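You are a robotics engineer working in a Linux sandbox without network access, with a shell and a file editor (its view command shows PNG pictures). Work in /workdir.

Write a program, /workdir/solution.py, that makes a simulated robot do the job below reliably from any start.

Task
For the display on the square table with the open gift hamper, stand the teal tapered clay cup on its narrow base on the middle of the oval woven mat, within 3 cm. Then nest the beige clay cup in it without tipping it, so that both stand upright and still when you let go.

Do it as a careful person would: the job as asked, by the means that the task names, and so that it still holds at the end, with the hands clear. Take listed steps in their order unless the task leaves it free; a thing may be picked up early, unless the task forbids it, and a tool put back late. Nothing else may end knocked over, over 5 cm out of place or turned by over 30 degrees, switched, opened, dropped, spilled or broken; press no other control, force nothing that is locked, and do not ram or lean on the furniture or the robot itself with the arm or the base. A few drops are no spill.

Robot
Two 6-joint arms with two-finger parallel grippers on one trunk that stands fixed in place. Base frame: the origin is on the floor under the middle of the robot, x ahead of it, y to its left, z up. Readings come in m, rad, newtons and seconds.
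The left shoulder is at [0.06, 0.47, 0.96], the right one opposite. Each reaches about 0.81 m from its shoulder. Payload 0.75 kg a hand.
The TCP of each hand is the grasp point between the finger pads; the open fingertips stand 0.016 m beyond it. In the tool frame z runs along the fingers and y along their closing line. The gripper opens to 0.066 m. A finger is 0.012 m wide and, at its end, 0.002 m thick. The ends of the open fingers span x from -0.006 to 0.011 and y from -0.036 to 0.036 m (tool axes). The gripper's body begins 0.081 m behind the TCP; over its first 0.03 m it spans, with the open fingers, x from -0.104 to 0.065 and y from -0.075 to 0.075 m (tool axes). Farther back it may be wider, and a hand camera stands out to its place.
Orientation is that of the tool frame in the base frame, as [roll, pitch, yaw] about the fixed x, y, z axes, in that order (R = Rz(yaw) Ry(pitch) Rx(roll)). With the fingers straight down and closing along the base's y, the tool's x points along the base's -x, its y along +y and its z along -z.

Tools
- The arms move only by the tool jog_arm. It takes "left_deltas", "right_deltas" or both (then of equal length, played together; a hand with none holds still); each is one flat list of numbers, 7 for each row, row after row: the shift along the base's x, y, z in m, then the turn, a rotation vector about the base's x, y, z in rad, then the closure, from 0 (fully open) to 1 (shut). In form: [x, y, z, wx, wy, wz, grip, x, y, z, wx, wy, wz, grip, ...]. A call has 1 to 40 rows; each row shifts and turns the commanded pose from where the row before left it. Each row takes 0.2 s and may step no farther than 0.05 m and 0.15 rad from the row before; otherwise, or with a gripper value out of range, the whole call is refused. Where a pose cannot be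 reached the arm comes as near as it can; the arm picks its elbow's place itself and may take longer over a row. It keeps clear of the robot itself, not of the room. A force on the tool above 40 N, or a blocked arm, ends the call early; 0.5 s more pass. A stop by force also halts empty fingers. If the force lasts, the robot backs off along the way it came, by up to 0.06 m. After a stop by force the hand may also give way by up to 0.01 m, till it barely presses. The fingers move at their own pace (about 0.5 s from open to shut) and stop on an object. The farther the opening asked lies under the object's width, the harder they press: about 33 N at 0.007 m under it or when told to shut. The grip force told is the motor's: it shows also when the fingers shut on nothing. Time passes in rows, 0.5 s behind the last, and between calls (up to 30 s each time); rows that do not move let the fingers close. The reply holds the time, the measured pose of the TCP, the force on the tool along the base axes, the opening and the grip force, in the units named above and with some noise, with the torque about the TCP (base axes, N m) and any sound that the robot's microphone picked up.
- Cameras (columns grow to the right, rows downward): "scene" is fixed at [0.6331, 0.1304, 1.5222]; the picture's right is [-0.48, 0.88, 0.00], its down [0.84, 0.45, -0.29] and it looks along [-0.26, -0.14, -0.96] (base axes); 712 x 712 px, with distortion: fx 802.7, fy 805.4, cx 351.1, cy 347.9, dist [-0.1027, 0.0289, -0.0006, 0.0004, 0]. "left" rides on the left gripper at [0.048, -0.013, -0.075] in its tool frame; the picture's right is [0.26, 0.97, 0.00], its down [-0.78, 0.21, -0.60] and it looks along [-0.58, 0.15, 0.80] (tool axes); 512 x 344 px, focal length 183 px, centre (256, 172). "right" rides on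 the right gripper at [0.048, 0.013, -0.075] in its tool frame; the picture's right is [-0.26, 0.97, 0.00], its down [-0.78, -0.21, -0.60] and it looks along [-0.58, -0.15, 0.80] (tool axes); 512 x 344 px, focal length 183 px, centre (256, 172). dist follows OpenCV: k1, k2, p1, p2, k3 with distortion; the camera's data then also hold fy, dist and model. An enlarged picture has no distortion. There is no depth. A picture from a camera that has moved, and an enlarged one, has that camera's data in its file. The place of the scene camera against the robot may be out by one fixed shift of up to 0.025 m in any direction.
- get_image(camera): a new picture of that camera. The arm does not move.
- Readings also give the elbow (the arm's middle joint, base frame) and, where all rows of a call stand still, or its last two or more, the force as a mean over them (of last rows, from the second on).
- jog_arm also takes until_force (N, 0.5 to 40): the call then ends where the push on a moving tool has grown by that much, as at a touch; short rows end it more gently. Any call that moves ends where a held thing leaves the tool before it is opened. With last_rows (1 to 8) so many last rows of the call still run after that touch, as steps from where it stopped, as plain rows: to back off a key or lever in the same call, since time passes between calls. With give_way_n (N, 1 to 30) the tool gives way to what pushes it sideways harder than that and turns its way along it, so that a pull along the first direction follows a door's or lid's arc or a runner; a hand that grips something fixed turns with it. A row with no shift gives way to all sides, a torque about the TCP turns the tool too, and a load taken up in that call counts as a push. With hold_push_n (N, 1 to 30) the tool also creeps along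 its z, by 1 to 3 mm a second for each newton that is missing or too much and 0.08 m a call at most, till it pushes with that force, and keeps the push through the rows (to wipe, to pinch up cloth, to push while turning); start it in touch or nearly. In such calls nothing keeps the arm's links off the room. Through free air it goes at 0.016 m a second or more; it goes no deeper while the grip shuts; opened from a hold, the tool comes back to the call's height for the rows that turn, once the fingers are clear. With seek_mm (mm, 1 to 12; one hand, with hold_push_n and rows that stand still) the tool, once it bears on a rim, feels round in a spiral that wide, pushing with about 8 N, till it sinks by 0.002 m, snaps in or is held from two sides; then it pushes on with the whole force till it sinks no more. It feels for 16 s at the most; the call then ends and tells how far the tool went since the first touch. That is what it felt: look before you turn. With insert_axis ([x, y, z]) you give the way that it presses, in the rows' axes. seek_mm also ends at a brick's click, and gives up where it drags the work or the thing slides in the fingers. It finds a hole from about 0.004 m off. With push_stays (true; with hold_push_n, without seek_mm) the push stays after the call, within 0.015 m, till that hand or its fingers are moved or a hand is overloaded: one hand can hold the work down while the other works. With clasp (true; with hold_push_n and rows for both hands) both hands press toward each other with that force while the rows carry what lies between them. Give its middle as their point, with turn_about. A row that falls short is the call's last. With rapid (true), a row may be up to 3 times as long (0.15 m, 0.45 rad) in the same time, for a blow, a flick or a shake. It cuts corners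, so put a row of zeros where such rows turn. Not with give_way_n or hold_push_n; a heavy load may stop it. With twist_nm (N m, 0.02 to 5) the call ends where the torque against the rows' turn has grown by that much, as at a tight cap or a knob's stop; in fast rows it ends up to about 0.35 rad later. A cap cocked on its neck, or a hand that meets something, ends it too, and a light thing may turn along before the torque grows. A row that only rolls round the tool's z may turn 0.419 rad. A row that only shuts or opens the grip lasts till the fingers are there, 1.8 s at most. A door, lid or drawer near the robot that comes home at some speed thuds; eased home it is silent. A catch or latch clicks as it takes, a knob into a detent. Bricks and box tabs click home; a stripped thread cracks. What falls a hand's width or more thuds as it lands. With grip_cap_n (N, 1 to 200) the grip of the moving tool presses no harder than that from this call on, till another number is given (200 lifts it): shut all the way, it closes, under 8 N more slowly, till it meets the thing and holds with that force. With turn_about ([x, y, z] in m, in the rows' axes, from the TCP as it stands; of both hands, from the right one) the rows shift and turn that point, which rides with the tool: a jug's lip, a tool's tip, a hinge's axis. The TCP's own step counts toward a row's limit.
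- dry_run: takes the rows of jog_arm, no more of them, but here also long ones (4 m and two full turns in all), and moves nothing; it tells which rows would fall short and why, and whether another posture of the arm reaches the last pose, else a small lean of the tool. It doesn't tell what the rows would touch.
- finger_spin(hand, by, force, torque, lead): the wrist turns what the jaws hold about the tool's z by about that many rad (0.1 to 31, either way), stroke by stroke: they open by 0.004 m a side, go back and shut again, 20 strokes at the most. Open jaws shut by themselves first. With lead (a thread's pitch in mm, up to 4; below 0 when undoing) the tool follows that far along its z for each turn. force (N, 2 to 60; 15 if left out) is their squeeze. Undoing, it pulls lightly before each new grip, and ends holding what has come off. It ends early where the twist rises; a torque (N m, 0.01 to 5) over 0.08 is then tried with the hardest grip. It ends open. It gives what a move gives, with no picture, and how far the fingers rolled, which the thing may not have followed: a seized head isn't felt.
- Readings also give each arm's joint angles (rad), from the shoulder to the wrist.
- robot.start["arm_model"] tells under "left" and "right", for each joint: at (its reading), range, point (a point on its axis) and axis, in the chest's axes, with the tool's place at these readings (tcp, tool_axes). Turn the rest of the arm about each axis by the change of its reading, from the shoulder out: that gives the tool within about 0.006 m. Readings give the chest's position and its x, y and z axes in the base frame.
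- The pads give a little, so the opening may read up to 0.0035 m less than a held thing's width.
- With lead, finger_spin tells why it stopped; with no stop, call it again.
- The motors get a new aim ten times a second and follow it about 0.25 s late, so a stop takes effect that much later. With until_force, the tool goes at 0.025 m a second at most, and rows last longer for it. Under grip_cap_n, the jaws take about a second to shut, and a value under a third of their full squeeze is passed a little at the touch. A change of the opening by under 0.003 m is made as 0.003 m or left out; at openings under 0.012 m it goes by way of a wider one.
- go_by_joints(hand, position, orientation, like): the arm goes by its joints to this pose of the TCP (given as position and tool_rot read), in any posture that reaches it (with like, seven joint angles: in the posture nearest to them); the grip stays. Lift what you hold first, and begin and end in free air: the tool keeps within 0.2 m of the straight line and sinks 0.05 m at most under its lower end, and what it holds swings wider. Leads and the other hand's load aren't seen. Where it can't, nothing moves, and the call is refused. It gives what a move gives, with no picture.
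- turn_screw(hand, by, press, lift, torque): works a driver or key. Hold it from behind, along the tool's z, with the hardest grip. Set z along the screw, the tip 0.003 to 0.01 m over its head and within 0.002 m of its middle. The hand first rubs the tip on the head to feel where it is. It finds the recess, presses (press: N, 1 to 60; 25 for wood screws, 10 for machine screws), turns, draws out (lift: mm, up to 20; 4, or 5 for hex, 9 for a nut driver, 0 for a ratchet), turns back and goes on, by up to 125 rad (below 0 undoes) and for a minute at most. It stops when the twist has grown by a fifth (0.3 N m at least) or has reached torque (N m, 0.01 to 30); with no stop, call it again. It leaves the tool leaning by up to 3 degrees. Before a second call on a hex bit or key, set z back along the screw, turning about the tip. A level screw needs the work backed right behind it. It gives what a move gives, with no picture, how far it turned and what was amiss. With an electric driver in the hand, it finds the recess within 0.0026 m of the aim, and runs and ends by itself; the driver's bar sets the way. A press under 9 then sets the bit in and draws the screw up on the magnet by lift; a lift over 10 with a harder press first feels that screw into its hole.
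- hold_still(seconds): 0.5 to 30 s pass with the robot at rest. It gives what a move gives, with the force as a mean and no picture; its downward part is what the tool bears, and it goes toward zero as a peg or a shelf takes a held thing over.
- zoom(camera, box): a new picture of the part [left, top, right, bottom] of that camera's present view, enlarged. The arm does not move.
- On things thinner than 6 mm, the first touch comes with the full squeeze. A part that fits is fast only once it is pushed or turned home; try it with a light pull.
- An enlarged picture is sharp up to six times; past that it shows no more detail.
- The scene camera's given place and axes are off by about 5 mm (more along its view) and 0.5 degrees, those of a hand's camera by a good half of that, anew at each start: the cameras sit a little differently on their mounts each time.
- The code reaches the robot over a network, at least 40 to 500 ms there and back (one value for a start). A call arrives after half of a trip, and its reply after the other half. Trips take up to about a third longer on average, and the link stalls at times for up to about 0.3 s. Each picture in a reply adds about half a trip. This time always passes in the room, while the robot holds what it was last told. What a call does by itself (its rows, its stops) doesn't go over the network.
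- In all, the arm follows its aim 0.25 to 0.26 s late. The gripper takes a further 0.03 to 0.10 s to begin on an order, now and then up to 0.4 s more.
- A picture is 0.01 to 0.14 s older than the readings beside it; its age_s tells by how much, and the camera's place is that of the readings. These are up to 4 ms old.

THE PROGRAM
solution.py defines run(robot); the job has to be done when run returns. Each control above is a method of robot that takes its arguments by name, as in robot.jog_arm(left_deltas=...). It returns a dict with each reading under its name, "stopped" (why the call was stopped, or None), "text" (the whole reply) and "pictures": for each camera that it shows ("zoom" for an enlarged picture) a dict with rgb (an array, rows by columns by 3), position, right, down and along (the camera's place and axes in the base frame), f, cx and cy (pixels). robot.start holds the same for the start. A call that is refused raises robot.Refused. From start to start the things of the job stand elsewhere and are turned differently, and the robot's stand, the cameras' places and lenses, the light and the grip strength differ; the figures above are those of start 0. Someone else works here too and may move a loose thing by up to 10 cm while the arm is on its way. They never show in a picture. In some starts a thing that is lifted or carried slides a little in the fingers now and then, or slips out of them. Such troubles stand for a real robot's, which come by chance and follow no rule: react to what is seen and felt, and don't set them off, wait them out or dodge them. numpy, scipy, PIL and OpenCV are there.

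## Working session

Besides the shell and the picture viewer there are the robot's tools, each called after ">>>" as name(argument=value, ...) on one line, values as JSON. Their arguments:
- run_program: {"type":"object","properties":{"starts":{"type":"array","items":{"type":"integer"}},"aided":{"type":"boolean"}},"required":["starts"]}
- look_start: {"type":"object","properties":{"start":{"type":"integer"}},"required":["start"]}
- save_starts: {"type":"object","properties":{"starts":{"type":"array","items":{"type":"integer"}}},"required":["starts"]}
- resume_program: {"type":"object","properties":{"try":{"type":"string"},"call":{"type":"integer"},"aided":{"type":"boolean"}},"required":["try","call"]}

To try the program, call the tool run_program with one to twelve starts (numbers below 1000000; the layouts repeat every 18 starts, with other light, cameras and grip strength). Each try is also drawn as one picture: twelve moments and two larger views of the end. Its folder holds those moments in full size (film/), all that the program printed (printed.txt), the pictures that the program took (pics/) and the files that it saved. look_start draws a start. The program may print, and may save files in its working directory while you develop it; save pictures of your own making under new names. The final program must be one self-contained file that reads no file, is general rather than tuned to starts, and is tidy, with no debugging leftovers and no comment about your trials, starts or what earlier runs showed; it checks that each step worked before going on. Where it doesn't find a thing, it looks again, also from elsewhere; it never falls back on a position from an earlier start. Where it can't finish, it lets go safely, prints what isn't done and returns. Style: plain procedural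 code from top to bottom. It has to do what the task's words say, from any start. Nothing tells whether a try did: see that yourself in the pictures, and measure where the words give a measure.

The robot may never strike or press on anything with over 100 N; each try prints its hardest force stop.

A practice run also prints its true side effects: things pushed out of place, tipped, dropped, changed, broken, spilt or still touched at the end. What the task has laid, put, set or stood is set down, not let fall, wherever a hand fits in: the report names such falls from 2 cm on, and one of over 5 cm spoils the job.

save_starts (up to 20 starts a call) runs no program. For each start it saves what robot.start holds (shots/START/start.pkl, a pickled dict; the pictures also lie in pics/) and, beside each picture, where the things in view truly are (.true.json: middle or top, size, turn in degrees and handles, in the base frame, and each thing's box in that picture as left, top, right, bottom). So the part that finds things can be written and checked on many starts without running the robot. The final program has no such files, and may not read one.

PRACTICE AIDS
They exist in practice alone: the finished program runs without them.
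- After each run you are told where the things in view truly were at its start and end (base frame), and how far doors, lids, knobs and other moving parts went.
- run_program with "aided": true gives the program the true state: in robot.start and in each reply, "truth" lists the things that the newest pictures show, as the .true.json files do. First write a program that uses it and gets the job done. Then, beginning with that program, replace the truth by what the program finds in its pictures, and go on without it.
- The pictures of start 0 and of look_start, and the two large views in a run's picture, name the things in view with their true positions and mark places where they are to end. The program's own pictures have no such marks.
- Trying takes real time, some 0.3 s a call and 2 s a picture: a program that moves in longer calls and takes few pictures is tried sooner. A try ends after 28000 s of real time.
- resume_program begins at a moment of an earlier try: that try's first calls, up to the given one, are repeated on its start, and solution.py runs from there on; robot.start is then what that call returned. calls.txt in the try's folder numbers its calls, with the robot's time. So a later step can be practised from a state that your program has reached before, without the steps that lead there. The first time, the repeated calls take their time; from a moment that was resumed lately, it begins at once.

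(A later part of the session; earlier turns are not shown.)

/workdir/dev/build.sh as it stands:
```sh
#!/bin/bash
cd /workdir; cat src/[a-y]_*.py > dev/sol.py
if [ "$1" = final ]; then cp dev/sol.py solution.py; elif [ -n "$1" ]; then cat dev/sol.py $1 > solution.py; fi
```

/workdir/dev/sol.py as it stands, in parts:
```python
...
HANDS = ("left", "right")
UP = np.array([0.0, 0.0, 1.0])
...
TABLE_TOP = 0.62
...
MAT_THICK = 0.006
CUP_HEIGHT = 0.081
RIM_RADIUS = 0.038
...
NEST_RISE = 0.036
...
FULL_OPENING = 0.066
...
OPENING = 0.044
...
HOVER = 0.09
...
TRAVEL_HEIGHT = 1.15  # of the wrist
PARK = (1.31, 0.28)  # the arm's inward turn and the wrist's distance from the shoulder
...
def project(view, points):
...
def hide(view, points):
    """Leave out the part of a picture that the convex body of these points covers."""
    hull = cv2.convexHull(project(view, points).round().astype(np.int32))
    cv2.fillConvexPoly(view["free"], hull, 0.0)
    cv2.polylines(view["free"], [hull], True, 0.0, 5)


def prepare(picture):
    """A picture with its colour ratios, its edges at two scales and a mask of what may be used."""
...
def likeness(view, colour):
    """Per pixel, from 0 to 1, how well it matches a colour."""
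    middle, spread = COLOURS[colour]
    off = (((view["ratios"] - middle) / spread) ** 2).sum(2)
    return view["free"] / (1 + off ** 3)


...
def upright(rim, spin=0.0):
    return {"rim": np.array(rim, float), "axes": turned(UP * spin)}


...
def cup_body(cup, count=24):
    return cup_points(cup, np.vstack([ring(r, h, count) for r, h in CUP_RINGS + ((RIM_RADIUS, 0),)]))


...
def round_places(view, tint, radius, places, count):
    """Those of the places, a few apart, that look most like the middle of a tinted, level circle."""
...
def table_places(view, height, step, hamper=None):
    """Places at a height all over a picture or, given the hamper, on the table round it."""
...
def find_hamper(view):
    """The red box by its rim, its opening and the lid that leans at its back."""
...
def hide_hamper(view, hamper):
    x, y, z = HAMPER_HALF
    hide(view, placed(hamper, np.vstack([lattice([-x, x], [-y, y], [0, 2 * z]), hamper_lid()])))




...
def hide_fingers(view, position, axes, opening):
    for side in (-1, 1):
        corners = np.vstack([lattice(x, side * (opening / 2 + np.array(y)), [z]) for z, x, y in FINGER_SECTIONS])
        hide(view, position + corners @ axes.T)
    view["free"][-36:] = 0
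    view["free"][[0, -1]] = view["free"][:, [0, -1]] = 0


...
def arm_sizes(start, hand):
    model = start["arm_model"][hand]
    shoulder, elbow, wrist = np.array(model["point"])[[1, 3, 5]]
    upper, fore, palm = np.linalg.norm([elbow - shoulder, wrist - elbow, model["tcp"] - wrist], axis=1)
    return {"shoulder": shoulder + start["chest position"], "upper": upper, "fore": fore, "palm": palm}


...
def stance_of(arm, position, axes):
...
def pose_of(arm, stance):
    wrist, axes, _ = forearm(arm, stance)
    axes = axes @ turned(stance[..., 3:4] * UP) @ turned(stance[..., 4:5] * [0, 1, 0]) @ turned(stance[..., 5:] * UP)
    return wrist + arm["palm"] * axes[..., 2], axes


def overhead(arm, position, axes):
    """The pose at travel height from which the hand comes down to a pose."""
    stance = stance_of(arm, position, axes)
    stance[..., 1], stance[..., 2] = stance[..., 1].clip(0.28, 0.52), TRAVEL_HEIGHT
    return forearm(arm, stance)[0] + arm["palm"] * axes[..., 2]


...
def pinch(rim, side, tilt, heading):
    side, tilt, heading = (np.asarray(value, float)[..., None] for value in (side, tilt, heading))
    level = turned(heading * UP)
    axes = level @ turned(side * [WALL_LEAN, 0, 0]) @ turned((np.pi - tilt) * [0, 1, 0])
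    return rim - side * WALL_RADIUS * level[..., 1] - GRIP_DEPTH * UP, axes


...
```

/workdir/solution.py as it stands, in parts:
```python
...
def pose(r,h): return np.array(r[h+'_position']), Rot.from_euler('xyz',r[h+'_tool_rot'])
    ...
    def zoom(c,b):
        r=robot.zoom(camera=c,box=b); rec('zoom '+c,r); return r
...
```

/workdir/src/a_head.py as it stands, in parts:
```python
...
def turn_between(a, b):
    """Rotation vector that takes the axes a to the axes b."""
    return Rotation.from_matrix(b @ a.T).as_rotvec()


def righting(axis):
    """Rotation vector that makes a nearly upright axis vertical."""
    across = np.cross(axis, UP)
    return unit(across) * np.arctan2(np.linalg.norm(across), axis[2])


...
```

```bash
cd /workdir; cat > src/d_move.py <<'EOF'


# ---------------------------------------------------------------- motions

def hand_pose(job, hand):
    reading = job["reading"]
    return np.array(reading[hand + "_position"]), Rotation.from_euler("xyz", reading[hand + "_tool_rot"]).as_matrix()


def jog(job, hand, poses, pace):
    """Lead the hand through poses, from where it is read to be. False where it was stopped."""
    position, axes = hand_pose(job, hand)
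    rows = []
    for goal, goal_axes in poses:
        shift, turn = goal - position, turn_between(axes, goal_axes)
        count = 1 + int(max(np.linalg.norm(shift) / pace, np.linalg.norm(turn) / min(5 * pace, 0.14)))
        rows += [[*shift / count, *turn / count, job["closure"][hand]]] * count
        position, axes = goal, goal_axes
    for k in range(0, len(rows), 40):
        job["reading"] = job["robot"].jog_arm(**{hand + "_deltas": np.ravel(rows[k:k + 40]).tolist()})
        if job["reading"]["stopped"]:
            return False
    return True


def settle(job, hand, position, axes, near=0.002, pace=0.015):
    """Go straight to a pose, then make up for what the soft joints fall short by."""
    for _ in range(5):
        if not jog(job, hand, [(position, axes)], pace):
            return False
        now, now_axes = hand_pose(job, hand)
        if np.linalg.norm(now - position) + 0.05 * np.linalg.norm(turn_between(now_axes, axes)) < near:
            break
    return np.linalg.norm(now - position) < 0.02


def set_fingers(job, hand, opening):
    job["closure"][hand] = 1 - opening / FULL_OPENING
    job["reading"] = job["robot"].jog_arm(**{hand + "_deltas": [0, 0, 0, 0, 0, 0, job["closure"][hand]] * 2})


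def travel(job, hand, position, axes):
    """Rise to travel height, swing over with the wrist bent, and come down to a pose."""
    arm = job["arms"][hand]
    here, here_axes = hand_pose(job, hand)
    clear = here + UP * np.clip(TABLE_TOP + CUP_HEIGHT + HOVER - here[2], 0, HOVER)
    stances = [stance_of(arm, overhead(arm, p, a), a) for p, a in ((clear, here_axes), (position, axes))]
    steps = 2 + int(np.max(abs(stances[1] - stances[0]) / [0.085, 0.04, 0.04, 0.12, 0.12, 0.12]))
    swing = list(zip(*pose_of(arm, np.linspace(*stances, steps))))
    return jog(job, hand, [(clear, here_axes)] + swing + [(position, axes)], 0.04)


def park(job, hand):
    """Fold an arm in front of the chest, out of the scene camera's view of the table."""
    arm = job["arms"][hand]
    stance = np.array([-np.sign(arm["shoulder"][1]) * PARK[0], PARK[1], TRAVEL_HEIGHT + 0.03, 0, 1.2, 0])
    position, axes = pose_of(arm, stance)
    return np.linalg.norm(hand_pose(job, hand)[0] - position) < 0.04 or travel(job, hand, position, axes)
EOF
cat > src/e_job.py <<'EOF'


# ---------------------------------------------------------------- looking

def scene_view(job, around=None):
    """The scene camera's picture, or its enlargement round a place, with the camera's known shift taken off."""
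    if around is None:
        picture = job["robot"].get_image(camera="scene")["pictures"]["scene"]
    else:
        scene = job["scene"]
        half = 0.075 * scene["f"] / np.linalg.norm(around - scene["position"])
        middle = project(scene, around).clip(half, np.array(scene["free"].shape[::-1]) - half)
        box = np.r_[middle - half, middle + half].round().astype(int).tolist()
        picture = job["robot"].zoom(camera="scene", box=box)["pictures"]["zoom"]
        scale = 240 / picture["rgb"].shape[1]
        picture = dict(picture, rgb=cv2.resize(picture["rgb"], None, fx=scale, fy=scale, interpolation=cv2.INTER_AREA),
                       **{key: picture[key] * scale for key in ("f", "fy", "cx", "cy") if key in picture})
    return prepare(dict(picture, position=picture["position"] + job["shift"]))


def hand_view(job, hand):
    view = prepare(job["robot"].get_image(camera=hand)["pictures"][hand])
    hide_fingers(view, *hand_pose(job, hand), job["reading"][hand + "_grip_width"])
    return view


def survey(job):
    """Map the table from the scene camera."""
    view = job["scene"] = scene_view(job)
    things = job["things"]
    hamper = things["hamper"] = find_hamper(view)
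    hide_hamper(view, hamper)
    for name, find in (("mat", find_mat), ("carton", find_carton), ("holder", find_holder)):
        things[name] = find(view, hamper)
    job["cups"] = {}
    for colour in ("teal", "beige"):
        places = table_places(view, TABLE_TOP + CUP_HEIGHT, 0.003, hamper)
        (place, value), = round_places(view, likeness(view, colour), RIM_RADIUS - 0.001, places, 1)
        cup = spot_cup(scene_view(job, place), colour, upright(place), 0.01, 0.03, 2.0, 0.003)
        if cup:
            job["cups"][colour] = cup


def in_hand(cup, position, axes):
    return {"rim": (cup["rim"] - position) @ axes, "axes": axes.T @ cup["axes"]}


def in_room(hold, position, axes):
    return {"rim": position + axes @ hold["rim"], "axes": axes @ hold["axes"]}


def take(job, colour, plan):
    hand, grip = plan["hand"], plan["grip"]
    cup = job["cups"][colour]
    set_fingers(job, hand, OPENING)
    position, axes = pinch(cup["rim"], *grip)
    travel(job, hand, position + HOVER * UP, axes)
    for height, reach in ((0.035, 0.045), (0.0, 0.012), (0.0, 0.006)):
        cup = spot_cup(hand_view(job, hand), colour, cup, reach, rise=min(reach, 0.018))
        if cup is None:
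            return None
        position, axes = pinch(cup["rim"], *grip)
        settle(job, hand, position + height * UP, axes)
    set_fingers(job, hand, 0.0)
    hold = in_hand(cup, *hand_pose(job, hand))
    spot_cup(hand_view(job, hand), colour, cup, 0.006, rise=0.006)
    job["shift"][:2] += (cup["rim"] - job["cups"][colour]["rim"])[:2]
    plan["way"] += cup["rim"] - job["cups"][colour]["rim"]
    return hold


def carry(job, colour, plan, hold):
    hand = plan["hand"]
    side, tilt, heading = plan["grip"]
    poses = list(zip(*pinch(plan["way"], side, tilt, heading + plan["shares"] * plan["turn"])))
    settle(job, hand, *poses[0], 0.005)
    hold = in_hand(spot_cup(hand_view(job, hand), colour, in_room(hold, *hand_pose(job, hand)), 0.008, rise=0.008), *hand_pose(job, hand))
    jog(job, hand, poses[1:], 0.02)
    settle(job, hand, *poses[-1], 0.003)
    hold = in_hand(spot_cup(hand_view(job, hand), colour, in_room(hold, *hand_pose(job, hand)), 0.008, rise=0.008), *hand_pose(job, hand))
    return hold


def run(robot):
    job = {"robot": robot, "reading": robot.start, "closure": dict.fromkeys(HANDS, 0.0), "shift": np.zeros(3),
           "arms": {hand: arm_sizes(robot.start, hand) for hand in HANDS}, "things": {}, "cups": {}}
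    for hand in HANDS:
        park(job, hand)
    survey(job)
    plan = plan_move(job, "teal", np.r_[job["things"]["mat"][:2], TABLE_TOP + MAT_THICK + CUP_HEIGHT], 0.022)
    hand = plan["hand"]
    hold = take(job, "teal", plan)
    hold = carry(job, "teal", plan, hold)
    position, axes = hand_pose(job, hand)
    goal = plan["way"][-1] - 0.022 * UP - axes @ hold["rim"]
    for h in (0.008, 0.002, -0.003):
        jog(job, hand, [(goal + h * UP, axes)], 0.008)
        hand_view(job, hand)
    set_fingers(job, hand, 0.03)
    hand_view(job, hand)
    settle(job, hand, goal + 0.05 * UP, axes, 0.01)
    teal = spot_cup(hand_view(job, hand), "teal", in_room(hold, goal, axes), 0.02)
    park(job, hand)
    survey(job)
    teal = job["cups"]["teal"]
    plan = plan_move(job, "beige", teal["rim"] + NEST_RISE * UP, CUP_HEIGHT - NEST_RISE + 0.018)
    hand = plan["hand"]
    hold = take(job, "beige", plan)
    hold = carry(job, "beige", plan, hold)
    teal = upright(plan["way"][-1] - (CUP_HEIGHT + 0.018) * UP)
    for rise in (0.095, 0.075, 0.055, 0.044, 0.038, 0.033, 0.028):
        view = hand_view(job, hand)
        position, axes = hand_pose(job, hand)
        hide(view, cup_body(in_room(hold, position, axes)))
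        seen = spot_cup(view, "teal", teal, 0.02 if rise > 0.09 else 0.006, spin=2.0)
        teal = seen if seen and rise > 0.05 else teal
        goal = teal["rim"] + rise * UP - axes @ hold["rim"]
        if rise > 0.05:
            settle(job, hand, goal, axes)
        else:
            jog(job, hand, [(goal, axes)], 0.008)
    hand_view(job, hand)
    set_fingers(job, hand, 0.03)
    hand_view(job, hand)
    settle(job, hand, goal + 0.05 * UP, axes, 0.01)
    spot_cup(hand_view(job, hand), "beige", in_room(hold, goal, axes), 0.02)
    park(job, hand)
    scene_view(job)
EOF
cat > dev/shim.py <<'EOF'


# ======== development wrapper
import pickle as _pk, time as _time, traceback as _tb
np.set_printoptions(suppress=True, linewidth=200, precision=4)
_LOG = []
_ST = {"truth": [], "n": 0}
def _cups():
    return [t for t in _ST["truth"] if t["name"] == "clay cup"]
class _Spy:
    def __init__(self, robot):
        self.r, self.start, self.Refused = robot, robot.start, robot.Refused
        self.last = robot.start
    def __getattr__(self, name):
        def call(**k):
            r = getattr(self.r, name)(**k)
            _ST["n"] += 1
            _LOG.append((_ST["n"], name, k, r))
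            if name == "jog_arm":
                for h in HANDS:
                    if h + "_deltas" in k:
                        rows = np.reshape(k[h + "_deltas"], (-1, 7))
                        want = np.array(self.last[h + "_position"]) + rows[:, :3].sum(0)
                        R = Rotation.from_euler("xyz", self.last[h + "_tool_rot"])
                        for w in rows[:, 3:6]: R = Rotation.from_rotvec(w) * R
                        e = (Rotation.from_euler("xyz", r[h + "_tool_rot"]) * R.inv()).as_rotvec()
                        print("#%d %.1fs %s %d rows d=%s -> %s err mm %s deg %s F %s w %.4f/%.0fN %s" % (_ST["n"], r["clock"], h[0], len(rows), (1000 * rows[:, :3].sum(0)).round(0), r[h + "_position"],
                              (1000 * (r[h + "_position"] - want)).round(1), np.degrees(e).round(1), r[h + "_contact_force"], r[h + "_grip_width"], r[h + "_grasp_force"], r["stopped"] or ""),
                              *[l for l in r["text"].split("\n") if "sound" in l or "heard" in l or "thud" in l])
            if "clock" in r and "left_position" in r: self.last = r
            if r.get("truth") is not None and r.get("pictures"):
                _ST["truth"] = r["truth"]
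                print("#%d %s %s" % (_ST["n"], name, k.get("camera")), "TRUE", [(t["centre"], "tilt", t["tilt"], "yaw", t["yaw"]) for t in _cups()])
            elif r.get("pictures"): print("#%d %s %s" % (_ST["n"], name, k.get("camera")))
            return r
        return call
_spot = spot_cup
def spot_cup(view, colour, guess, *a, **k):
    c = _spot(view, colour, guess, *a, **k)
    _LOG.append((_ST["n"], "spot", dict(colour=colour, guess=guess, a=a, k=k, free=np.packbits(view["free"] > 0.5), position=view["position"]), c))
    if c is None: print("    spot", colour, "NONE")
    else: print("    spot", colour, "rim", c["rim"], "moved", (1000 * (c["rim"] - guess["rim"])).round(1), "tilt", np.degrees(-righting(c["axes"][:, 2]))[:2].round(1),
                "spin %.0f val %.2f seen %.2f sharp %.2f tint %.2f" % (np.degrees(np.arctan2(c["axes"][1, 0], c["axes"][0, 0])), c["value"], c["seen"], c["sharp"], c["tint"]))
    return c
_plan = plan_move
def plan_move(job, colour, *a, **k):
    p = _plan(job, colour, *a, **k)
    print("    plan", colour, p and ("cost %.2f" % p["cost"], p["hand"], p["grip"][0], np.degrees([*p["grip"][1:], p["turn"]]).round(), p["way"][[0, 4, -1]].round(3).tolist()))
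    return p
_survey = survey
def survey(job, *a, **k):
    o = _survey(job, *a, **k)
    print("    survey", {n: v if v is None else v.round(3).tolist() for n, v in job["things"].items()}, {n: c["rim"].round(3).tolist() for n, c in job["cups"].items()}, "shift", job["shift"])
    return o
_run = run
def run(robot):
    t0 = _time.process_time()
    try: _run(_Spy(robot))
    except Exception: print("CRASH", _tb.format_exc())
    print("cpu %.1f" % (_time.process_time() - t0))
    _pk.dump([(0, "start", {}, robot.start)] + _LOG, open("log.pkl", "wb"))
EOF
dev/build.sh dev/shim.py; python -c "import solution"
```

```text
(no output)
```

>>> run_program(starts=[0], aided=true)

```text
start 0: the program ran to its end; ended at 113 s after 98 calls; force stops 0; side effects: none; picture: runs/005_start0/film.png
truly, at the start (base frame, m): clay cup middle [0.587, 0.177, 0.661], turned -135.0 degrees; oval woven mat middle [0.443, 0.007, 0.623], turned -135.0 degrees; clay cup middle [0.487, -0.17, 0.661], turned 137.0 degrees; agarbatti stick middle [0.393, -0.081, 0.712], turned -135.0 degrees; snack jar middle [0.645, 0.097, 0.717], turned -170.0 degrees; incense box middle [0.552, -0.233, 0.737], turned -143.0 degrees; incense holder middle [0.387, -0.087, 0.641], turned -135.0 degrees; snack jar middle [0.631, 0.021, 0.718], turned -162.0 degrees; snack jar middle [0.614, -0.106, 0.726], turned -146.0 degrees; snack jar middle [0.709, 0.063, 0.736], turned -178.0 degrees; incense box middle [0.699, -0.004, 0.756], turned -115.0 degrees; spice jar middle [0.67, -0.059, 0.725], turned -154.0 degrees; hamper insert middle [0.657, -0.015, 0.654], turned -102.0 degrees; hamper box middle [0.683, -0.021, 0.672], turned -102.0 degrees
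truly, at the end (base frame, m): clay cup middle [0.456, 0.013, 0.667], turned -145.0 degrees; oval woven mat middle [0.443, 0.008, 0.623], turned -135.0 degrees; clay cup middle [0.457, 0.014, 0.712], turned 131.0 degrees; agarbatti stick middle [0.394, -0.08, 0.712], turned -135.0 degrees
 1. 5.] -> [0.4189, 0.0219, 0.7496] err mm [-1.9 -2.  -5.2] deg [-0.5  0.5  0. ] F [-4.7, -7.5, -4.0] w 0.0053/34N 
#83 get_image right TRUE [([0.453, 0.01, 0.668], 'tilt', 1, 'yaw', -148.0), ([0.451, 0.009, 0.717], 'tilt', 3, 'yaw', 127.0)]
    spot teal NONE
#84 98.2s r 1 rows d=[ 2.  2. -6.] -> [0.4231, 0.0276, 0.7586] err mm [ 2.4  3.7 14.6] deg [ 1.  -0.8 -0. ] F [-19.4, -26.3, 2.7] w 0.0053/33N 
#85 get_image right TRUE [([0.454, 0.011, 0.668], 'tilt', 1, 'yaw', -148.0), ([0.456, 0.015, 0.726], 'tilt', 3, 'yaw', 127.0)]
    spot teal NONE
#86 100.0s r 3 rows d=[ -2.  -4. -21.] -> [0.4226, 0.0262, 0.7447] err mm [1.8 2.2 6.9] deg [ 0.6 -0.4  0.1] F [7.4, 10.9, 7.7] w 0.0053/33N 
#87 get_image right TRUE [([0.455, 0.012, 0.668], 'tilt', 3, 'yaw', -148.0), ([0.456, 0.014, 0.713], 'tilt', 3, 'yaw', 127.0)]
    spot teal NONE
#88 101.6s r 2 rows d=[ -2.  -2. -12.] -> [0.422, 0.0282, 0.7435] err mm [ 1.2  4.2 10.8] deg [ 0.8 -0.5 -0. ] F [10.2, 15.9, 13.3] w 0.0054/33N 
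#89 get_image right TRUE [([0.455, 0.013, 0.668], 'tilt', 3, 'yaw', -148.0), ([0.456, 0.016, 0.712], 'tilt', 3, 'yaw', 127.0)]
    spot teal NONE
#90 103.5s r 3 rows d=[ -1.  -4. -16.] -> [0.4223, 0.0329, 0.7425] err mm [ 1.4  8.9 14.8] deg [ 1.5 -0.8  0.3] F [6.2, 12.3, 19.9] w 0.0054/34N 
#91 get_image right TRUE [([0.456, 0.016, 0.669], 'tilt', 5, 'yaw', -148.0), ([0.457, 0.02, 0.713], 'tilt', 2, 'yaw', 127.0)]
#92 104.9s r 2 rows d=[0. 0. 0.] -> [0.4204, 0.02, 0.7161] err mm [ -1.9 -12.9 -26.4] deg [-2.3  1.3 -0.3] F [2.7, 3.9, 3.5] w 0.0304/0N 
#93 get_image right TRUE [([0.456, 0.013, 0.667], 'tilt', 0, 'yaw', -145.0), ([0.457, 0.014, 0.712], 'tilt', 6, 'yaw', 130.0)]
#94 106.7s r 5 rows d=[ 0.  4. 62.] -> [0.4161, 0.0137, 0.7469] err mm [ -4.8 -10.3 -30.8] deg [-2.7  1.8 -0.1] F [-1.7, -2.8, -7.5] w 0.0304/0N 
#95 108.0s r 3 rows d=[ 5. 10. 31.] -> [0.4223, 0.0234, 0.7766] err mm [ 1.4 -0.6 -1.1] deg [-0.1  0.1  0. ] F [-1.0, -2.4, -7.4] w 0.0304/0N 
#96 get_image right TRUE [([0.456, 0.013, 0.667], 'tilt', 0, 'yaw', -145.0), ([0.457, 0.014, 0.712], 'tilt', 6, 'yaw', 131.0)]
    spot beige rim [0.451  0.0083 0.7511] moved [-1.1 -0.6 18.9] tilt [ 6.  -2.5] spin -16 val 0.72 seen 0.79 sharp 1.35 tint 0.59
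#97 113.0s r 19 rows d=[-286. -208.  204.] -> [0.1418, -0.1743, 1.0038] err mm [ 5.7  9.8 22.9] deg [ 1.3 -1.3 -0.2] F [1.1, 0.4, -7.6] w 0.0304/0N 
#98 get_image scene TRUE [([0.456, 0.013, 0.667], 'tilt', 0, 'yaw', -145.0), ([0.457, 0.014, 0.712], 'tilt', 6, 'yaw', 131.0)]
cpu 14.1
```

```bash
cd /workdir; cat runs/005_start0/printed.txt | sed 's/TRUE //; s/, .tilt., / t/g; s/, .yaw., / y/g' | cut -c1-190
```

```text
#1 4.8s l 21 rows d=[-289.  -43.   61.] -> [0.1388, 0.1847, 0.9763] err mm [ 2.6  1.1 -4.6] deg [0.8 0.9 0.1] F [1.5, -0.9, -8.9] w 0.0660/0N 
#2 9.2s r 19 rows d=[-201.  -75.    6.] -> [0.1384, -0.1866, 0.979] err mm [ 2.3 -2.5 -1.9] deg [-0.8  1.4 -0.3] F [0.5, 0.8, -9.1] w 0.0660/0N 
#3 get_image scene [([0.587, 0.177, 0.661] t0 y-135.0), ([0.487, -0.17, 0.661] t0 y137.0)]
#4 zoom scene [([0.587, 0.177, 0.661] t0 y-135.0), ([0.487, -0.17, 0.661] t0 y137.0)]
    spot teal rim [0.588  0.1735 0.6976] moved [-0.6  0.1 -3.4] tilt [-1.2  0.9] spin -40 val 0.92 seen 1.00 sharp 1.01 tint 0.87
#5 zoom scene [([0.587, 0.177, 0.661] t0 y-135.0), ([0.487, -0.17, 0.661] t0 y137.0)]
    spot beige rim [ 0.4862 -0.1795  0.6991] moved [ 2.6  1.1 -1.9] tilt [-2.7  1. ] spin 37 val 0.75 seen 1.00 sharp 1.06 tint 0.91
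    survey {'hamper': [0.685, -0.028, 4.502], 'mat': [0.446, 0.004, 0.734], 'carton': [0.552, -0.243, 0.65], 'holder': [0.385, -0.096, 0.0]} {'teal': [0.588, 0.173, 0.698], 'beige': [0.486, 
    plan teal ('cost 1.19', 'left', np.float64(-1.0), array([ 20.,   0., -10.]), [[0.588, 0.173, 0.726], [0.502, 0.102, 0.729], [0.446, 0.004, 0.729]])
#6 13.8s l 2 rows d=[0. 0. 0.] -> [0.1387, 0.1836, 0.9799] err mm [-0.2 -0.4  1.3] deg [-0.1 -0.  -0.1] F [-0.1, 0.0, -7.4] w 0.0440/0N 
#7 19.4s l 25 rows d=[ 449.   24. -199.] -> [0.5835, 0.2089, 0.7885] err mm [-4.5  1.4  7.9] deg [ 0.3 -1.1  0.2] F [3.8, -2.1, 5.1] w 0.0440/0N 
#8 get_image left [([0.587, 0.177, 0.661] t0 y-135.0), ([0.487, -0.17, 0.661] t0 y137.0)]
    spot teal rim [0.5897 0.1736 0.7006] moved [1.7 0.2 3. ] tilt [3.7 0. ] spin -66 val 0.77 seen 0.90 sharp 1.03 tint 0.54
#9 21.6s l 5 rows d=[  6.  -1. -60.] -> [0.5854, 0.2073, 0.7233] err mm [-4.3 -0.3 -5.3] deg [0.6 0.7 0.1] F [-16.9, 8.8, 6.5] w 0.0440/0N 
#10 22.5s l 1 rows d=[4. 0. 5.] -> [0.5887, 0.2088, 0.7234] err mm [-1.   1.2 -5.2] deg [ 0.2  0.4 -0.5] F [-14.8, 6.9, 4.1] w 0.0440/0N 
#11 23.4s l 1 rows d=[ 1. -1.  5.] -> [0.5906, 0.2083, 0.7244] err mm [ 0.9  0.7 -4.2] deg [-0.2  0.   0.2] F [4.8, -2.7, 0.1] w 0.0440/0N 
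#12 24.2s l 1 rows d=[-1. -1.  4.] -> [0.5911, 0.2084, 0.7245] err mm [ 1.4  0.8 -4.1] deg [-0.2 -0.2  0.3] F [14.4, -6.8, -5.9] w 0.0440/0N 
#13 25.1s l 1 rows d=[-1. -1.  4.] -> [0.5866, 0.2078, 0.7232] err mm [-3.1  0.2 -5.4] deg [0.5 0.7 0.1] F [11.4, -6.3, -8.0] w 0.0440/0N 
#14 get_image left [([0.587, 0.177, 0.661] t0 y-135.0), ([0.487, -0.17, 0.661] t0 y137.0)]
    spot teal rim [0.5863 0.1716 0.6991] moved [-3.4 -2.  -1.6] tilt [ 3.8 -3. ] spin -71 val 0.75 seen 0.79 sharp 1.33 tint 0.49
#15 26.9s l 3 rows d=[ -0.  -2. -31.] -> [0.5918, 0.2032, 0.7135] err mm [ 5.5 -2.4 21.4] deg [-0.5 -1.4 -0.4] F [0.9, 0.7, 5.9] w 0.0440/0N 
#16 27.9s l 2 rows d=[ -5.   2. -21.] -> [0.5842, 0.2067, 0.6885] err mm [-2.1  1.1 -3.6] deg [-0.1  0.2  0.1] F [-16.9, 9.2, 7.8] w 0.0440/0N 
#17 28.8s l 1 rows d=[ 2. -1.  4.] -> [0.5859, 0.2057, 0.6898] err mm [-0.4  0.1 -2.3] deg [-0.1 -0.1  0.1] F [-13.7, 9.2, 6.1] w 0.0440/0N 
#18 29.6s l 1 rows d=[ 0. -0.  2.] -> [0.5858, 0.2056, 0.6898] err mm [-0.5 -0.  -2.3] deg [0.  0.  0.1] F [-15.2, 8.7, 4.3] w 0.0440/0N 
#19 30.5s l 1 rows d=[1. 0. 2.] -> [0.5859, 0.2046, 0.6914] err mm [-0.4 -1.  -0.7] deg [ 0.1  0.4 -0.4] F [-13.9, 6.1, 3.1] w 0.0440/0N 
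#20 get_image left [([0.587, 0.177, 0.661] t0 y-135.0), ([0.487, -0.17, 0.661] t0 y137.0)]
    spot teal rim [0.5854 0.1704 0.6979] moved [-1.  -1.2 -1.2] tilt [ 2.1 -1.7] spin -71 val 0.67 seen 0.71 sharp 1.15 tint 0.43
#21 31.9s l 1 rows d=[-1. -0. -1.] -> [0.5878, 0.2058, 0.6915] err mm [2.4 1.4 0.6] deg [ 0.2 -0.4  0.2] F [10.5, -5.0, -0.1] w 0.0440/0N 
#22 32.7s l 1 rows d=[-2. -1. -1.] -> [0.5862, 0.2047, 0.6906] err mm [ 0.8  0.3 -0.3] deg [ 0.2 -0.2 -0.1] F [9.0, -3.8, -1.1] w 0.0440/0N 
#23 34.1s l 2 rows d=[0. 0. 0.] -> [0.5855, 0.2035, 0.6904] err mm [-0.7 -1.2 -0.2] deg [-0.3  0.1 -0.2] F [2.3, -2.2, -0.7] w 0.0049/33N 
#24 get_image left [([0.586, 0.177, 0.661] t0 y-136.0), ([0.487, -0.17, 0.661] t0 y137.0)]
    spot teal rim [0.5844 0.1705 0.699 ] moved [-1.   0.1  1.2] tilt [ 2.7 -2.5] spin -63 val 0.53 seen 0.48 sharp 1.36 tint 0.41
#25 35.8s l 2 rows d=[-0.  1. 28.] -> [0.5794, 0.207, 0.698] err mm [ -6.    2.6 -20.9] deg [ 0.7  1.6 -0.3] F [19.0, -9.9, -14.0] w 0.0048/33N 
#26 36.8s l 2 rows d=[ 6. -3. 21.] -> [0.5846, 0.2057, 0.7189] err mm [-0.8  1.3  0. ] deg [0.4 0.3 0.2] F [21.5, -10.1, -13.4] w 0.0048/32N 
#27 get_image left [([0.585, 0.179, 0.689] t1 y-136.0), ([0.487, -0.17, 0.661] t0 y137.0)]
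    spot teal rim [0.5832 0.1722 0.7266] moved [-1.7 -0.3  0.5] tilt [ 4.  -2.7] spin -64 val 0.48 seen 0.50 sharp 1.21 tint 0.47
#28 41.2s l 16 rows d=[-135. -171.    3.] -> [0.458, 0.0323, 0.7463] err mm [ 8.6 -2.5 24. ] deg [-1.1 -1.9  0.1] F [-12.4, 18.2, 4.3] w 0.0048/33N 
#29 42.2s l 2 rows d=[ -9.   3. -24.] -> [0.4487, 0.035, 0.7222] err mm [-0.7  0.2 -0.1] deg [ 0.  -0.1  0.4] F [-13.5, 17.8, 6.0] w 0.0041/34N 
#30 get_image left [([0.447, 0.01, 0.691] t4 y-147.0), ([0.487, -0.17, 0.661] t0 y137.0)]
    spot teal rim [0.4407 0.002  0.7299] moved [-0.8 -0.4 -0.1] tilt [ 3.7 -6.1] spin -65 val 0.48 seen 0.51 sharp 1.20 tint 0.65
#31 43.9s l 2 rows d=[  3.  -1. -15.] -> [0.4502, 0.034, 0.7092] err mm [-1.2 -0.4  1.7] deg [0.3 0.4 0. ] F [-12.8, 15.2, 7.0] w 0.0041/33N 
#32 get_image left [([0.449, 0.009, 0.677] t4 y-147.0), ([0.487, -0.17, 0.661] t0 y137.0)]
#33 44.9s l 1 rows d=[ 1.  0. -8.] -> [0.4526, 0.0322, 0.7039] err mm [ 1.2 -2.2  2.4] deg [-0.6 -0.4 -0.1] F [-1.5, 1.5, 5.5] w 0.0041/33N 
#34 get_image left [([0.452, 0.007, 0.672] t4 y-147.0), ([0.487, -0.17, 0.661] t0 y137.0)]
#35 46.1s l 1 rows d=[-1.  2. -7.] -> [0.4528, 0.0345, 0.6993] err mm [1.4 0.1 2.8] deg [-0.4 -0.2 -0. ] F [-9.6, 12.1, 9.7] w 0.0041/33N 
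#36 get_image left [([0.452, 0.01, 0.668] t3 y-147.0), ([0.487, -0.17, 0.661] t0 y137.0)]
#37 47.5s l 2 rows d=[0. 0. 0.] -> [0.4529, 0.0364, 0.6957] err mm [ 0.1  1.9 -3.6] deg [0.4 0.1 0. ] F [-6.2, 9.6, 6.0] w 0.0299/0N 
#38 get_image left [([0.454, 0.01, 0.667] t0 y-147.0), ([0.487, -0.17, 0.661] t0 y137.0)]
#39 49.1s l 4 rows d=[-1. -2. 54.] -> [0.4491, 0.039, 0.7262] err mm [ -2.3   4.6 -23.3] deg [1.4 0.9 0.3] F [14.5, -16.8, -11.3] w 0.0299/0N 
#40 50.2s l 2 rows d=[ 2. -5. 23.] -> [0.4504, 0.0346, 0.7477] err mm [-1.   0.2 -1.8] deg [ 0.4  0.6 -0.4] F [13.4, -17.6, -9.5] w 0.0299/0N 
#41 get_image left [([0.454, 0.01, 0.667] t0 y-148.0), ([0.487, -0.17, 0.661] t0 y137.0)]
    spot teal rim [0.4527 0.0034 0.707 ] moved [ 9.2  2.  -0.3] tilt [ 3.5 -4. ] spin -71 val 0.70 seen 0.80 sharp 1.21 tint 0.77
#42 55.9s l 22 rows d=[-314.  149.  233.] -> [0.1436, 0.1748, 0.9986] err mm [ 7.4 -8.8 17.7] deg [-0.6  2.   0.7] F [1.3, -1.7, -9.4] w 0.0299/0N 
#43 get_image scene [([0.454, 0.01, 0.667] t0 y-148.0), ([0.487, -0.17, 0.661] t0 y137.0)]
#44 zoom scene [([0.454, 0.01, 0.667] t0 y-148.0), ([0.487, -0.17, 0.661] t0 y137.0)]
    spot teal rim [ 0.4499 -0.0002  0.6981] moved [ 2.  -2.5 -2.9] tilt [-0.8  0.7] spin -46 val 0.84 seen 1.00 sharp 0.97 tint 0.85
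#45 zoom scene [([0.454, 0.01, 0.667] t0 y-148.0), ([0.487, -0.17, 0.661] t0 y137.0)]
    spot beige rim [ 0.4832 -0.1837  0.701 ] moved [ 2.3 -0.1 -0. ] tilt [ 1.9 -2. ] spin 8 val 0.75 seen 1.00 sharp 1.08 tint 0.81
    survey {'hamper': [0.683, -0.031, 4.502], 'mat': [0.444, 0.002, 0.732], 'carton': [0.549, -0.246, 0.651], 'holder': [0.382, -0.099, 0.0]} {'teal': [0.45, -0.0, 0.698], 'beige': [0.483, -
    plan beige ('cost 3.06', 'right', np.float64(-1.0), array([ 10.,  80., -10.]), [[0.483, -0.184, 0.729], [0.486, -0.088, 0.797], [0.45, -0.0, 0.797]])
#46 60.1s r 2 rows d=[0. 0. 0.] -> [0.1381, -0.1856, 0.9868] err mm [-0.3 -0.8  0.4] deg [-0.2  0.1  0. ] F [-1.4, -3.7, -4.7] w 0.0440/0N 
#47 64.5s r 19 rows d=[ 312.    8. -203.] -> [0.4463, -0.1762, 0.787] err mm [-3.4  1.6  3. ] deg [0.6 0.4 0.3] F [3.1, 3.1, 6.1] w 0.0440/0N 
#48 get_image right [([0.454, 0.01, 0.667] t0 y-148.0), ([0.487, -0.17, 0.661] t0 y137.0)]
    spot beige rim [ 0.4823 -0.1721  0.7007] moved [-0.9 11.6 -0.3] tilt [2.2 3.3] spin -4 val 0.95 seen 0.95 sharp 1.50 tint 0.68
#49 66.5s r 4 rows d=[  2.  10. -58.] -> [0.4458, -0.1709, 0.7237] err mm [-3.  -4.7 -5. ] deg [-0.3  0.4 -0. ] F [-10.9, -9.4, 6.5] w 0.0440/0N 
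#50 67.3s r 1 rows d=[3. 5. 5.] -> [0.4508, -0.1652, 0.7277] err mm [ 2.  1. -1.] deg [ 0.2 -0.1  0.1] F [-12.4, -10.7, 5.8] w 0.0440/0N 
#51 68.2s r 1 rows d=[-2. -1.  1.] -> [0.4506, -0.1647, 0.7278] err mm [ 1.8  1.5 -0.9] deg [ 0.2 -0.1  0.1] F [2.7, 1.3, 1.0] w 0.0440/0N 
#52 69.0s r 1 rows d=[-2. -1.  1.] -> [0.4489, -0.165, 0.7271] err mm [ 0.1  1.2 -1.6] deg [-0.   0.1 -0.3] F [6.3, 3.9, -1.1] w 0.0440/0N 
#53 69.8s r 1 rows d=[-0. -1.  2.] -> [0.4461, -0.1671, 0.7249] err mm [-2.7 -0.9 -3.8] deg [-0.4  0.4 -0.1] F [8.8, 7.2, -4.6] w 0.0440/0N 
#54 get_image right [([0.454, 0.01, 0.667] t0 y-148.0), ([0.487, -0.17, 0.661] t0 y137.0)]
    spot beige rim [ 0.4824 -0.1691  0.6993] moved [ 0.1  3.  -1.5] tilt [0.8 1.4] spin -11 val 0.79 seen 0.77 sharp 1.39 tint 0.67
#55 71.6s r 3 rows d=[  3.   4. -33.] -> [0.4468, -0.1657, 0.7011] err mm [-2.1 -2.5  8.8] deg [-0.   0.1  0.4] F [-10.9, -8.0, 7.7] w 0.0440/0N 
#56 72.5s r 1 rows d=[ 2.  2. -9.] -> [0.4486, -0.162, 0.6913] err mm [-0.3  1.2 -1. ] deg [ 0.  -0.3 -0.2] F [-10.4, -8.6, 7.4] w 0.0440/0N 
#57 get_image right [([0.454, 0.01, 0.667] t0 y-148.0), ([0.487, -0.17, 0.661] t0 y137.0)]
    spot beige rim [ 0.4818 -0.1677  0.6987] moved [-0.6  1.5 -0.5] tilt [0.3 1.1] spin -10 val 0.74 seen 0.73 sharp 1.22 tint 0.76
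#58 73.9s r 1 rows d=[-0.  0.  0.] -> [0.449, -0.1605, 0.6911] err mm [ 0.7  1.3 -0.6] deg [ 0.3 -0.3 -0.2] F [-11.1, -7.7, 5.8] w 0.0440/0N 
#59 75.1s r 2 rows d=[0. 0. 0.] -> [0.4505, -0.1594, 0.6918] err mm [1.5 1.1 0.7] deg [0.  0.  0.3] F [-2.6, -2.3, 5.2] w 0.0054/33N 
#60 get_image right [([0.454, 0.01, 0.667] t0 y-148.0), ([0.487, -0.17, 0.661] t0 y136.0)]
    spot beige rim [ 0.4829 -0.168   0.6979] moved [ 1.1 -0.4 -0.8] tilt [-1.4  0.5] spin -9 val 0.54 seen 0.46 sharp 1.28 tint 0.67
#61 76.8s r 2 rows d=[-2. -2. 28.] -> [0.4425, -0.1652, 0.7005] err mm [ -5.8  -3.4 -19.2] deg [-1.   1.3  0.2] F [12.6, 10.0, -11.4] w 0.0054/33N 
#62 77.8s r 2 rows d=[ 6.  3. 19.] -> [0.4473, -0.1619, 0.7186] err mm [-1.  -0.1 -1.1] deg [ 0.   0.4 -0.2] F [11.3, 9.2, -11.8] w 0.0054/33N 
#63 get_image right [([0.454, 0.01, 0.667] t0 y-148.0), ([0.483, -0.172, 0.688] t1 y136.0)]
    spot beige rim [ 0.4806 -0.1707  0.7236] moved [ 1.9 -0.4 -1.6] tilt [-2.1  1.3] spin -4 val 0.53 seen 0.46 sharp 1.23 tint 0.65
#64 82.2s r 16 rows d=[-31. 189.  69.] -> [0.4236, 0.0273, 0.8011] err mm [ 7.  -0.2 13.3] deg [ 0.1 -1.6  0.1] F [-16.2, -25.1, 1.1] w 0.0053/33N 
#65 83.2s r 2 rows d=[ -7.   0. -13.] -> [0.4184, 0.0285, 0.7887] err mm [1.8 1.  0.9] deg [-0.4 -0.2 -0. ] F [-13.2, -19.0, 2.2] w 0.0053/33N 
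#66 get_image right [([0.454, 0.01, 0.667] t0 y-148.0), ([0.45, 0.016, 0.756] t3 y127.0)]
    spot beige rim [0.4498 0.0135 0.7931] moved [ 0.1 -0.6 -1.1] tilt [-0.6  1.4] spin -9 val 0.52 seen 0.47 sharp 1.26 tint 0.64
#67 get_image right [([0.454, 0.01, 0.667] t0 y-148.0), ([0.45, 0.016, 0.756] t3 y127.0)]
    spot teal rim [0.4533 0.0081 0.7015] moved [ 4.7 -7.7  5.6] tilt [-5.5  0.7] spin -41 val 0.47 seen 0.54 sharp 1.07 tint 0.42
#68 85.1s r 1 rows d=[ 3. -5.  3.] -> [0.4197, 0.0246, 0.7852] err mm [-2.2  1.5 -6.9] deg [-0.3  0.5  0.1] F [9.8, 14.8, 0.1] w 0.0053/33N 
#69 86.0s r 1 rows d=[ 2. -2.  7.] -> [0.4212, 0.0224, 0.784] err mm [-0.7 -0.7 -8.1] deg [-0.4  0.5  0.1] F [9.3, 14.1, -3.8] w 0.0053/33N 
#70 86.8s r 1 rows d=[1. 1. 8.] -> [0.4213, 0.0205, 0.7829] err mm [-0.6 -2.6 -9.2] deg [-0.8  0.4  0.1] F [19.7, 27.3, -8.4] w 0.0053/33N 
#71 87.7s r 1 rows d=[1. 3. 9.] -> [0.4216, 0.0209, 0.7873] err mm [-0.3 -2.2 -4.8] deg [-0.7  0.4 -0.2] F [8.4, 10.9, -8.3] w 0.0053/34N 
#72 88.6s r 1 rows d=[0. 2. 5.] -> [0.423, 0.0242, 0.7959] err mm [1.1 1.1 3.8] deg [ 0.4 -0.2 -0.2] F [19.3, 26.4, -7.2] w 0.0053/32N 
#73 get_image right [([0.454, 0.01, 0.667] t0 y-148.0), ([0.456, 0.012, 0.764] t3 y127.0)]
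    spot teal rim [0.4521 0.0089 0.7041] moved [-1.2  0.7  2.7] tilt [-5.3  0.9] spin -72 val 0.49 seen 0.57 sharp 0.91 tint 0.46
#74 90.2s r 2 rows d=[ -2.  -0. -21.] -> [0.4237, 0.0253, 0.7876] err mm [ 2.9  1.3 12.8] deg [ 1.1 -0.7 -0.1] F [12.5, 18.4, -2.8] w 0.0053/33N 
#75 91.0s r 1 rows d=[ -3.  -1. -13.] -> [0.4223, 0.0262, 0.7865] err mm [ 1.5  2.2 11.7] deg [ 1.1 -0.8  0.1] F [-6.5, -9.1, 1.2] w 0.0053/33N 
#76 91.8s r 1 rows d=[ -2.  -2. -12.] -> [0.4192, 0.0231, 0.7743] err mm [-1.6 -0.9 -0.5] deg [-0.1  0.   0.1] F [-14.5, -20.0, 2.0] w 0.0053/33N 
#77 get_image right [([0.454, 0.01, 0.667] t0 y-148.0), ([0.452, 0.011, 0.742] t3 y127.0)]
    spot teal NONE
#78 93.4s r 2 rows d=[  2.   1. -19.] -> [0.4189, 0.0231, 0.7548] err mm [-1.9 -0.8 -0. ] deg [-0.3  0.3  0. ] F [-15.1, -22.8, 3.9] w 0.0053/33N 
#79 94.3s r 1 rows d=[2. 1. 0.] -> [0.4219, 0.0255, 0.7551] err mm [1.1 1.6 0.3] deg [ 0.1 -0.3  0.1] F [-2.7, -5.1, 3.1] w 0.0053/33N 
#80 95.1s r 1 rows d=[-1. -2. -0.] -> [0.4196, 0.0239, 0.7504] err mm [-1.2 -0.  -4.4] deg [-0.1  0.1 -0.1] F [9.8, 13.6, -0.6] w 0.0053/33N 
#81 95.9s r 1 rows d=[1. 0. 4.] -> [0.4195, 0.0227, 0.75] err mm [-1.3 -1.2 -4.8] deg [-0.2  0.2  0. ] F [4.2, 5.9, -3.3] w 0.0053/33N 
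#82 96.8s r 1 rows d=[1. 1. 5.] -> [0.4189, 0.0219, 0.7496] err mm [-1.9 -2.  -5.2] deg [-0.5  0.5  0. ] F [-4.7, -7.5, -4.0] w 0.0053/34N 
#83 get_image right [([0.453, 0.01, 0.668] t1 y-148.0), ([0.451, 0.009, 0.717] t3 y127.0)]
    spot teal NONE
#84 98.2s r 1 rows d=[ 2.  2. -6.] -> [0.4231, 0.0276, 0.7586] err mm [ 2.4  3.7 14.6] deg [ 1.  -0.8 -0. ] F [-19.4, -26.3, 2.7] w 0.0053/33N 
#85 get_image right [([0.454, 0.011, 0.668] t1 y-148.0), ([0.456, 0.015, 0.726] t3 y127.0)]
    spot teal NONE
#86 100.0s r 3 rows d=[ -2.  -4. -21.] -> [0.4226, 0.0262, 0.7447] err mm [1.8 2.2 6.9] deg [ 0.6 -0.4  0.1] F [7.4, 10.9, 7.7] w 0.0053/33N 
#87 get_image right [([0.455, 0.012, 0.668] t3 y-148.0), ([0.456, 0.014, 0.713] t3 y127.0)]
    spot teal NONE
#88 101.6s r 2 rows d=[ -2.  -2. -12.] -> [0.422, 0.0282, 0.7435] err mm [ 1.2  4.2 10.8] deg [ 0.8 -0.5 -0. ] F [10.2, 15.9, 13.3] w 0.0054/33N 
#89 get_image right [([0.455, 0.013, 0.668] t3 y-148.0), ([0.456, 0.016, 0.712] t3 y127.0)]
    spot teal NONE
#90 103.5s r 3 rows d=[ -1.  -4. -16.] -> [0.4223, 0.0329, 0.7425] err mm [ 1.4  8.9 14.8] deg [ 1.5 -0.8  0.3] F [6.2, 12.3, 19.9] w 0.0054/34N 
#91 get_image right [([0.456, 0.016, 0.669] t5 y-148.0), ([0.457, 0.02, 0.713] t2 y127.0)]
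#92 104.9s r 2 rows d=[0. 0. 0.] -> [0.4204, 0.02, 0.7161] err mm [ -1.9 -12.9 -26.4] deg [-2.3  1.3 -0.3] F [2.7, 3.9, 3.5] w 0.0304/0N 
#93 get_image right [([0.456, 0.013, 0.667] t0 y-145.0), ([0.457, 0.014, 0.712] t6 y130.0)]
#94 106.7s r 5 rows d=[ 0.  4. 62.] -> [0.4161, 0.0137, 0.7469] err mm [ -4.8 -10.3 -30.8] deg [-2.7  1.8 -0.1] F [-1.7, -2.8, -7.5] w 0.0304/0N 
#95 108.0s r 3 rows d=[ 5. 10. 31.] -> [0.4223, 0.0234, 0.7766] err mm [ 1.4 -0.6 -1.1] deg [-0.1  0.1  0. ] F [-1.0, -2.4, -7.4] w 0.0304/0N 
#96 get_image right [([0.456, 0.013, 0.667] t0 y-145.0), ([0.457, 0.014, 0.712] t6 y131.0)]
    spot beige rim [0.451  0.0083 0.7511] moved [-1.1 -0.6 18.9] tilt [ 6.  -2.5] spin -16 val 0.72 seen 0.79 sharp 1.35 tint 0.59
#97 113.0s r 19 rows d=[-286. -208.  204.] -> [0.1418, -0.1743, 1.0038] err mm [ 5.7  9.8 22.9] deg [ 1.3 -1.3 -0.2] F [1.1, 0.4, -7.6] w 0.0304/0N 
#98 get_image scene [([0.456, 0.013, 0.667] t0 y-145.0), ([0.457, 0.014, 0.712] t6 y131.0)]
cpu 14.1
```

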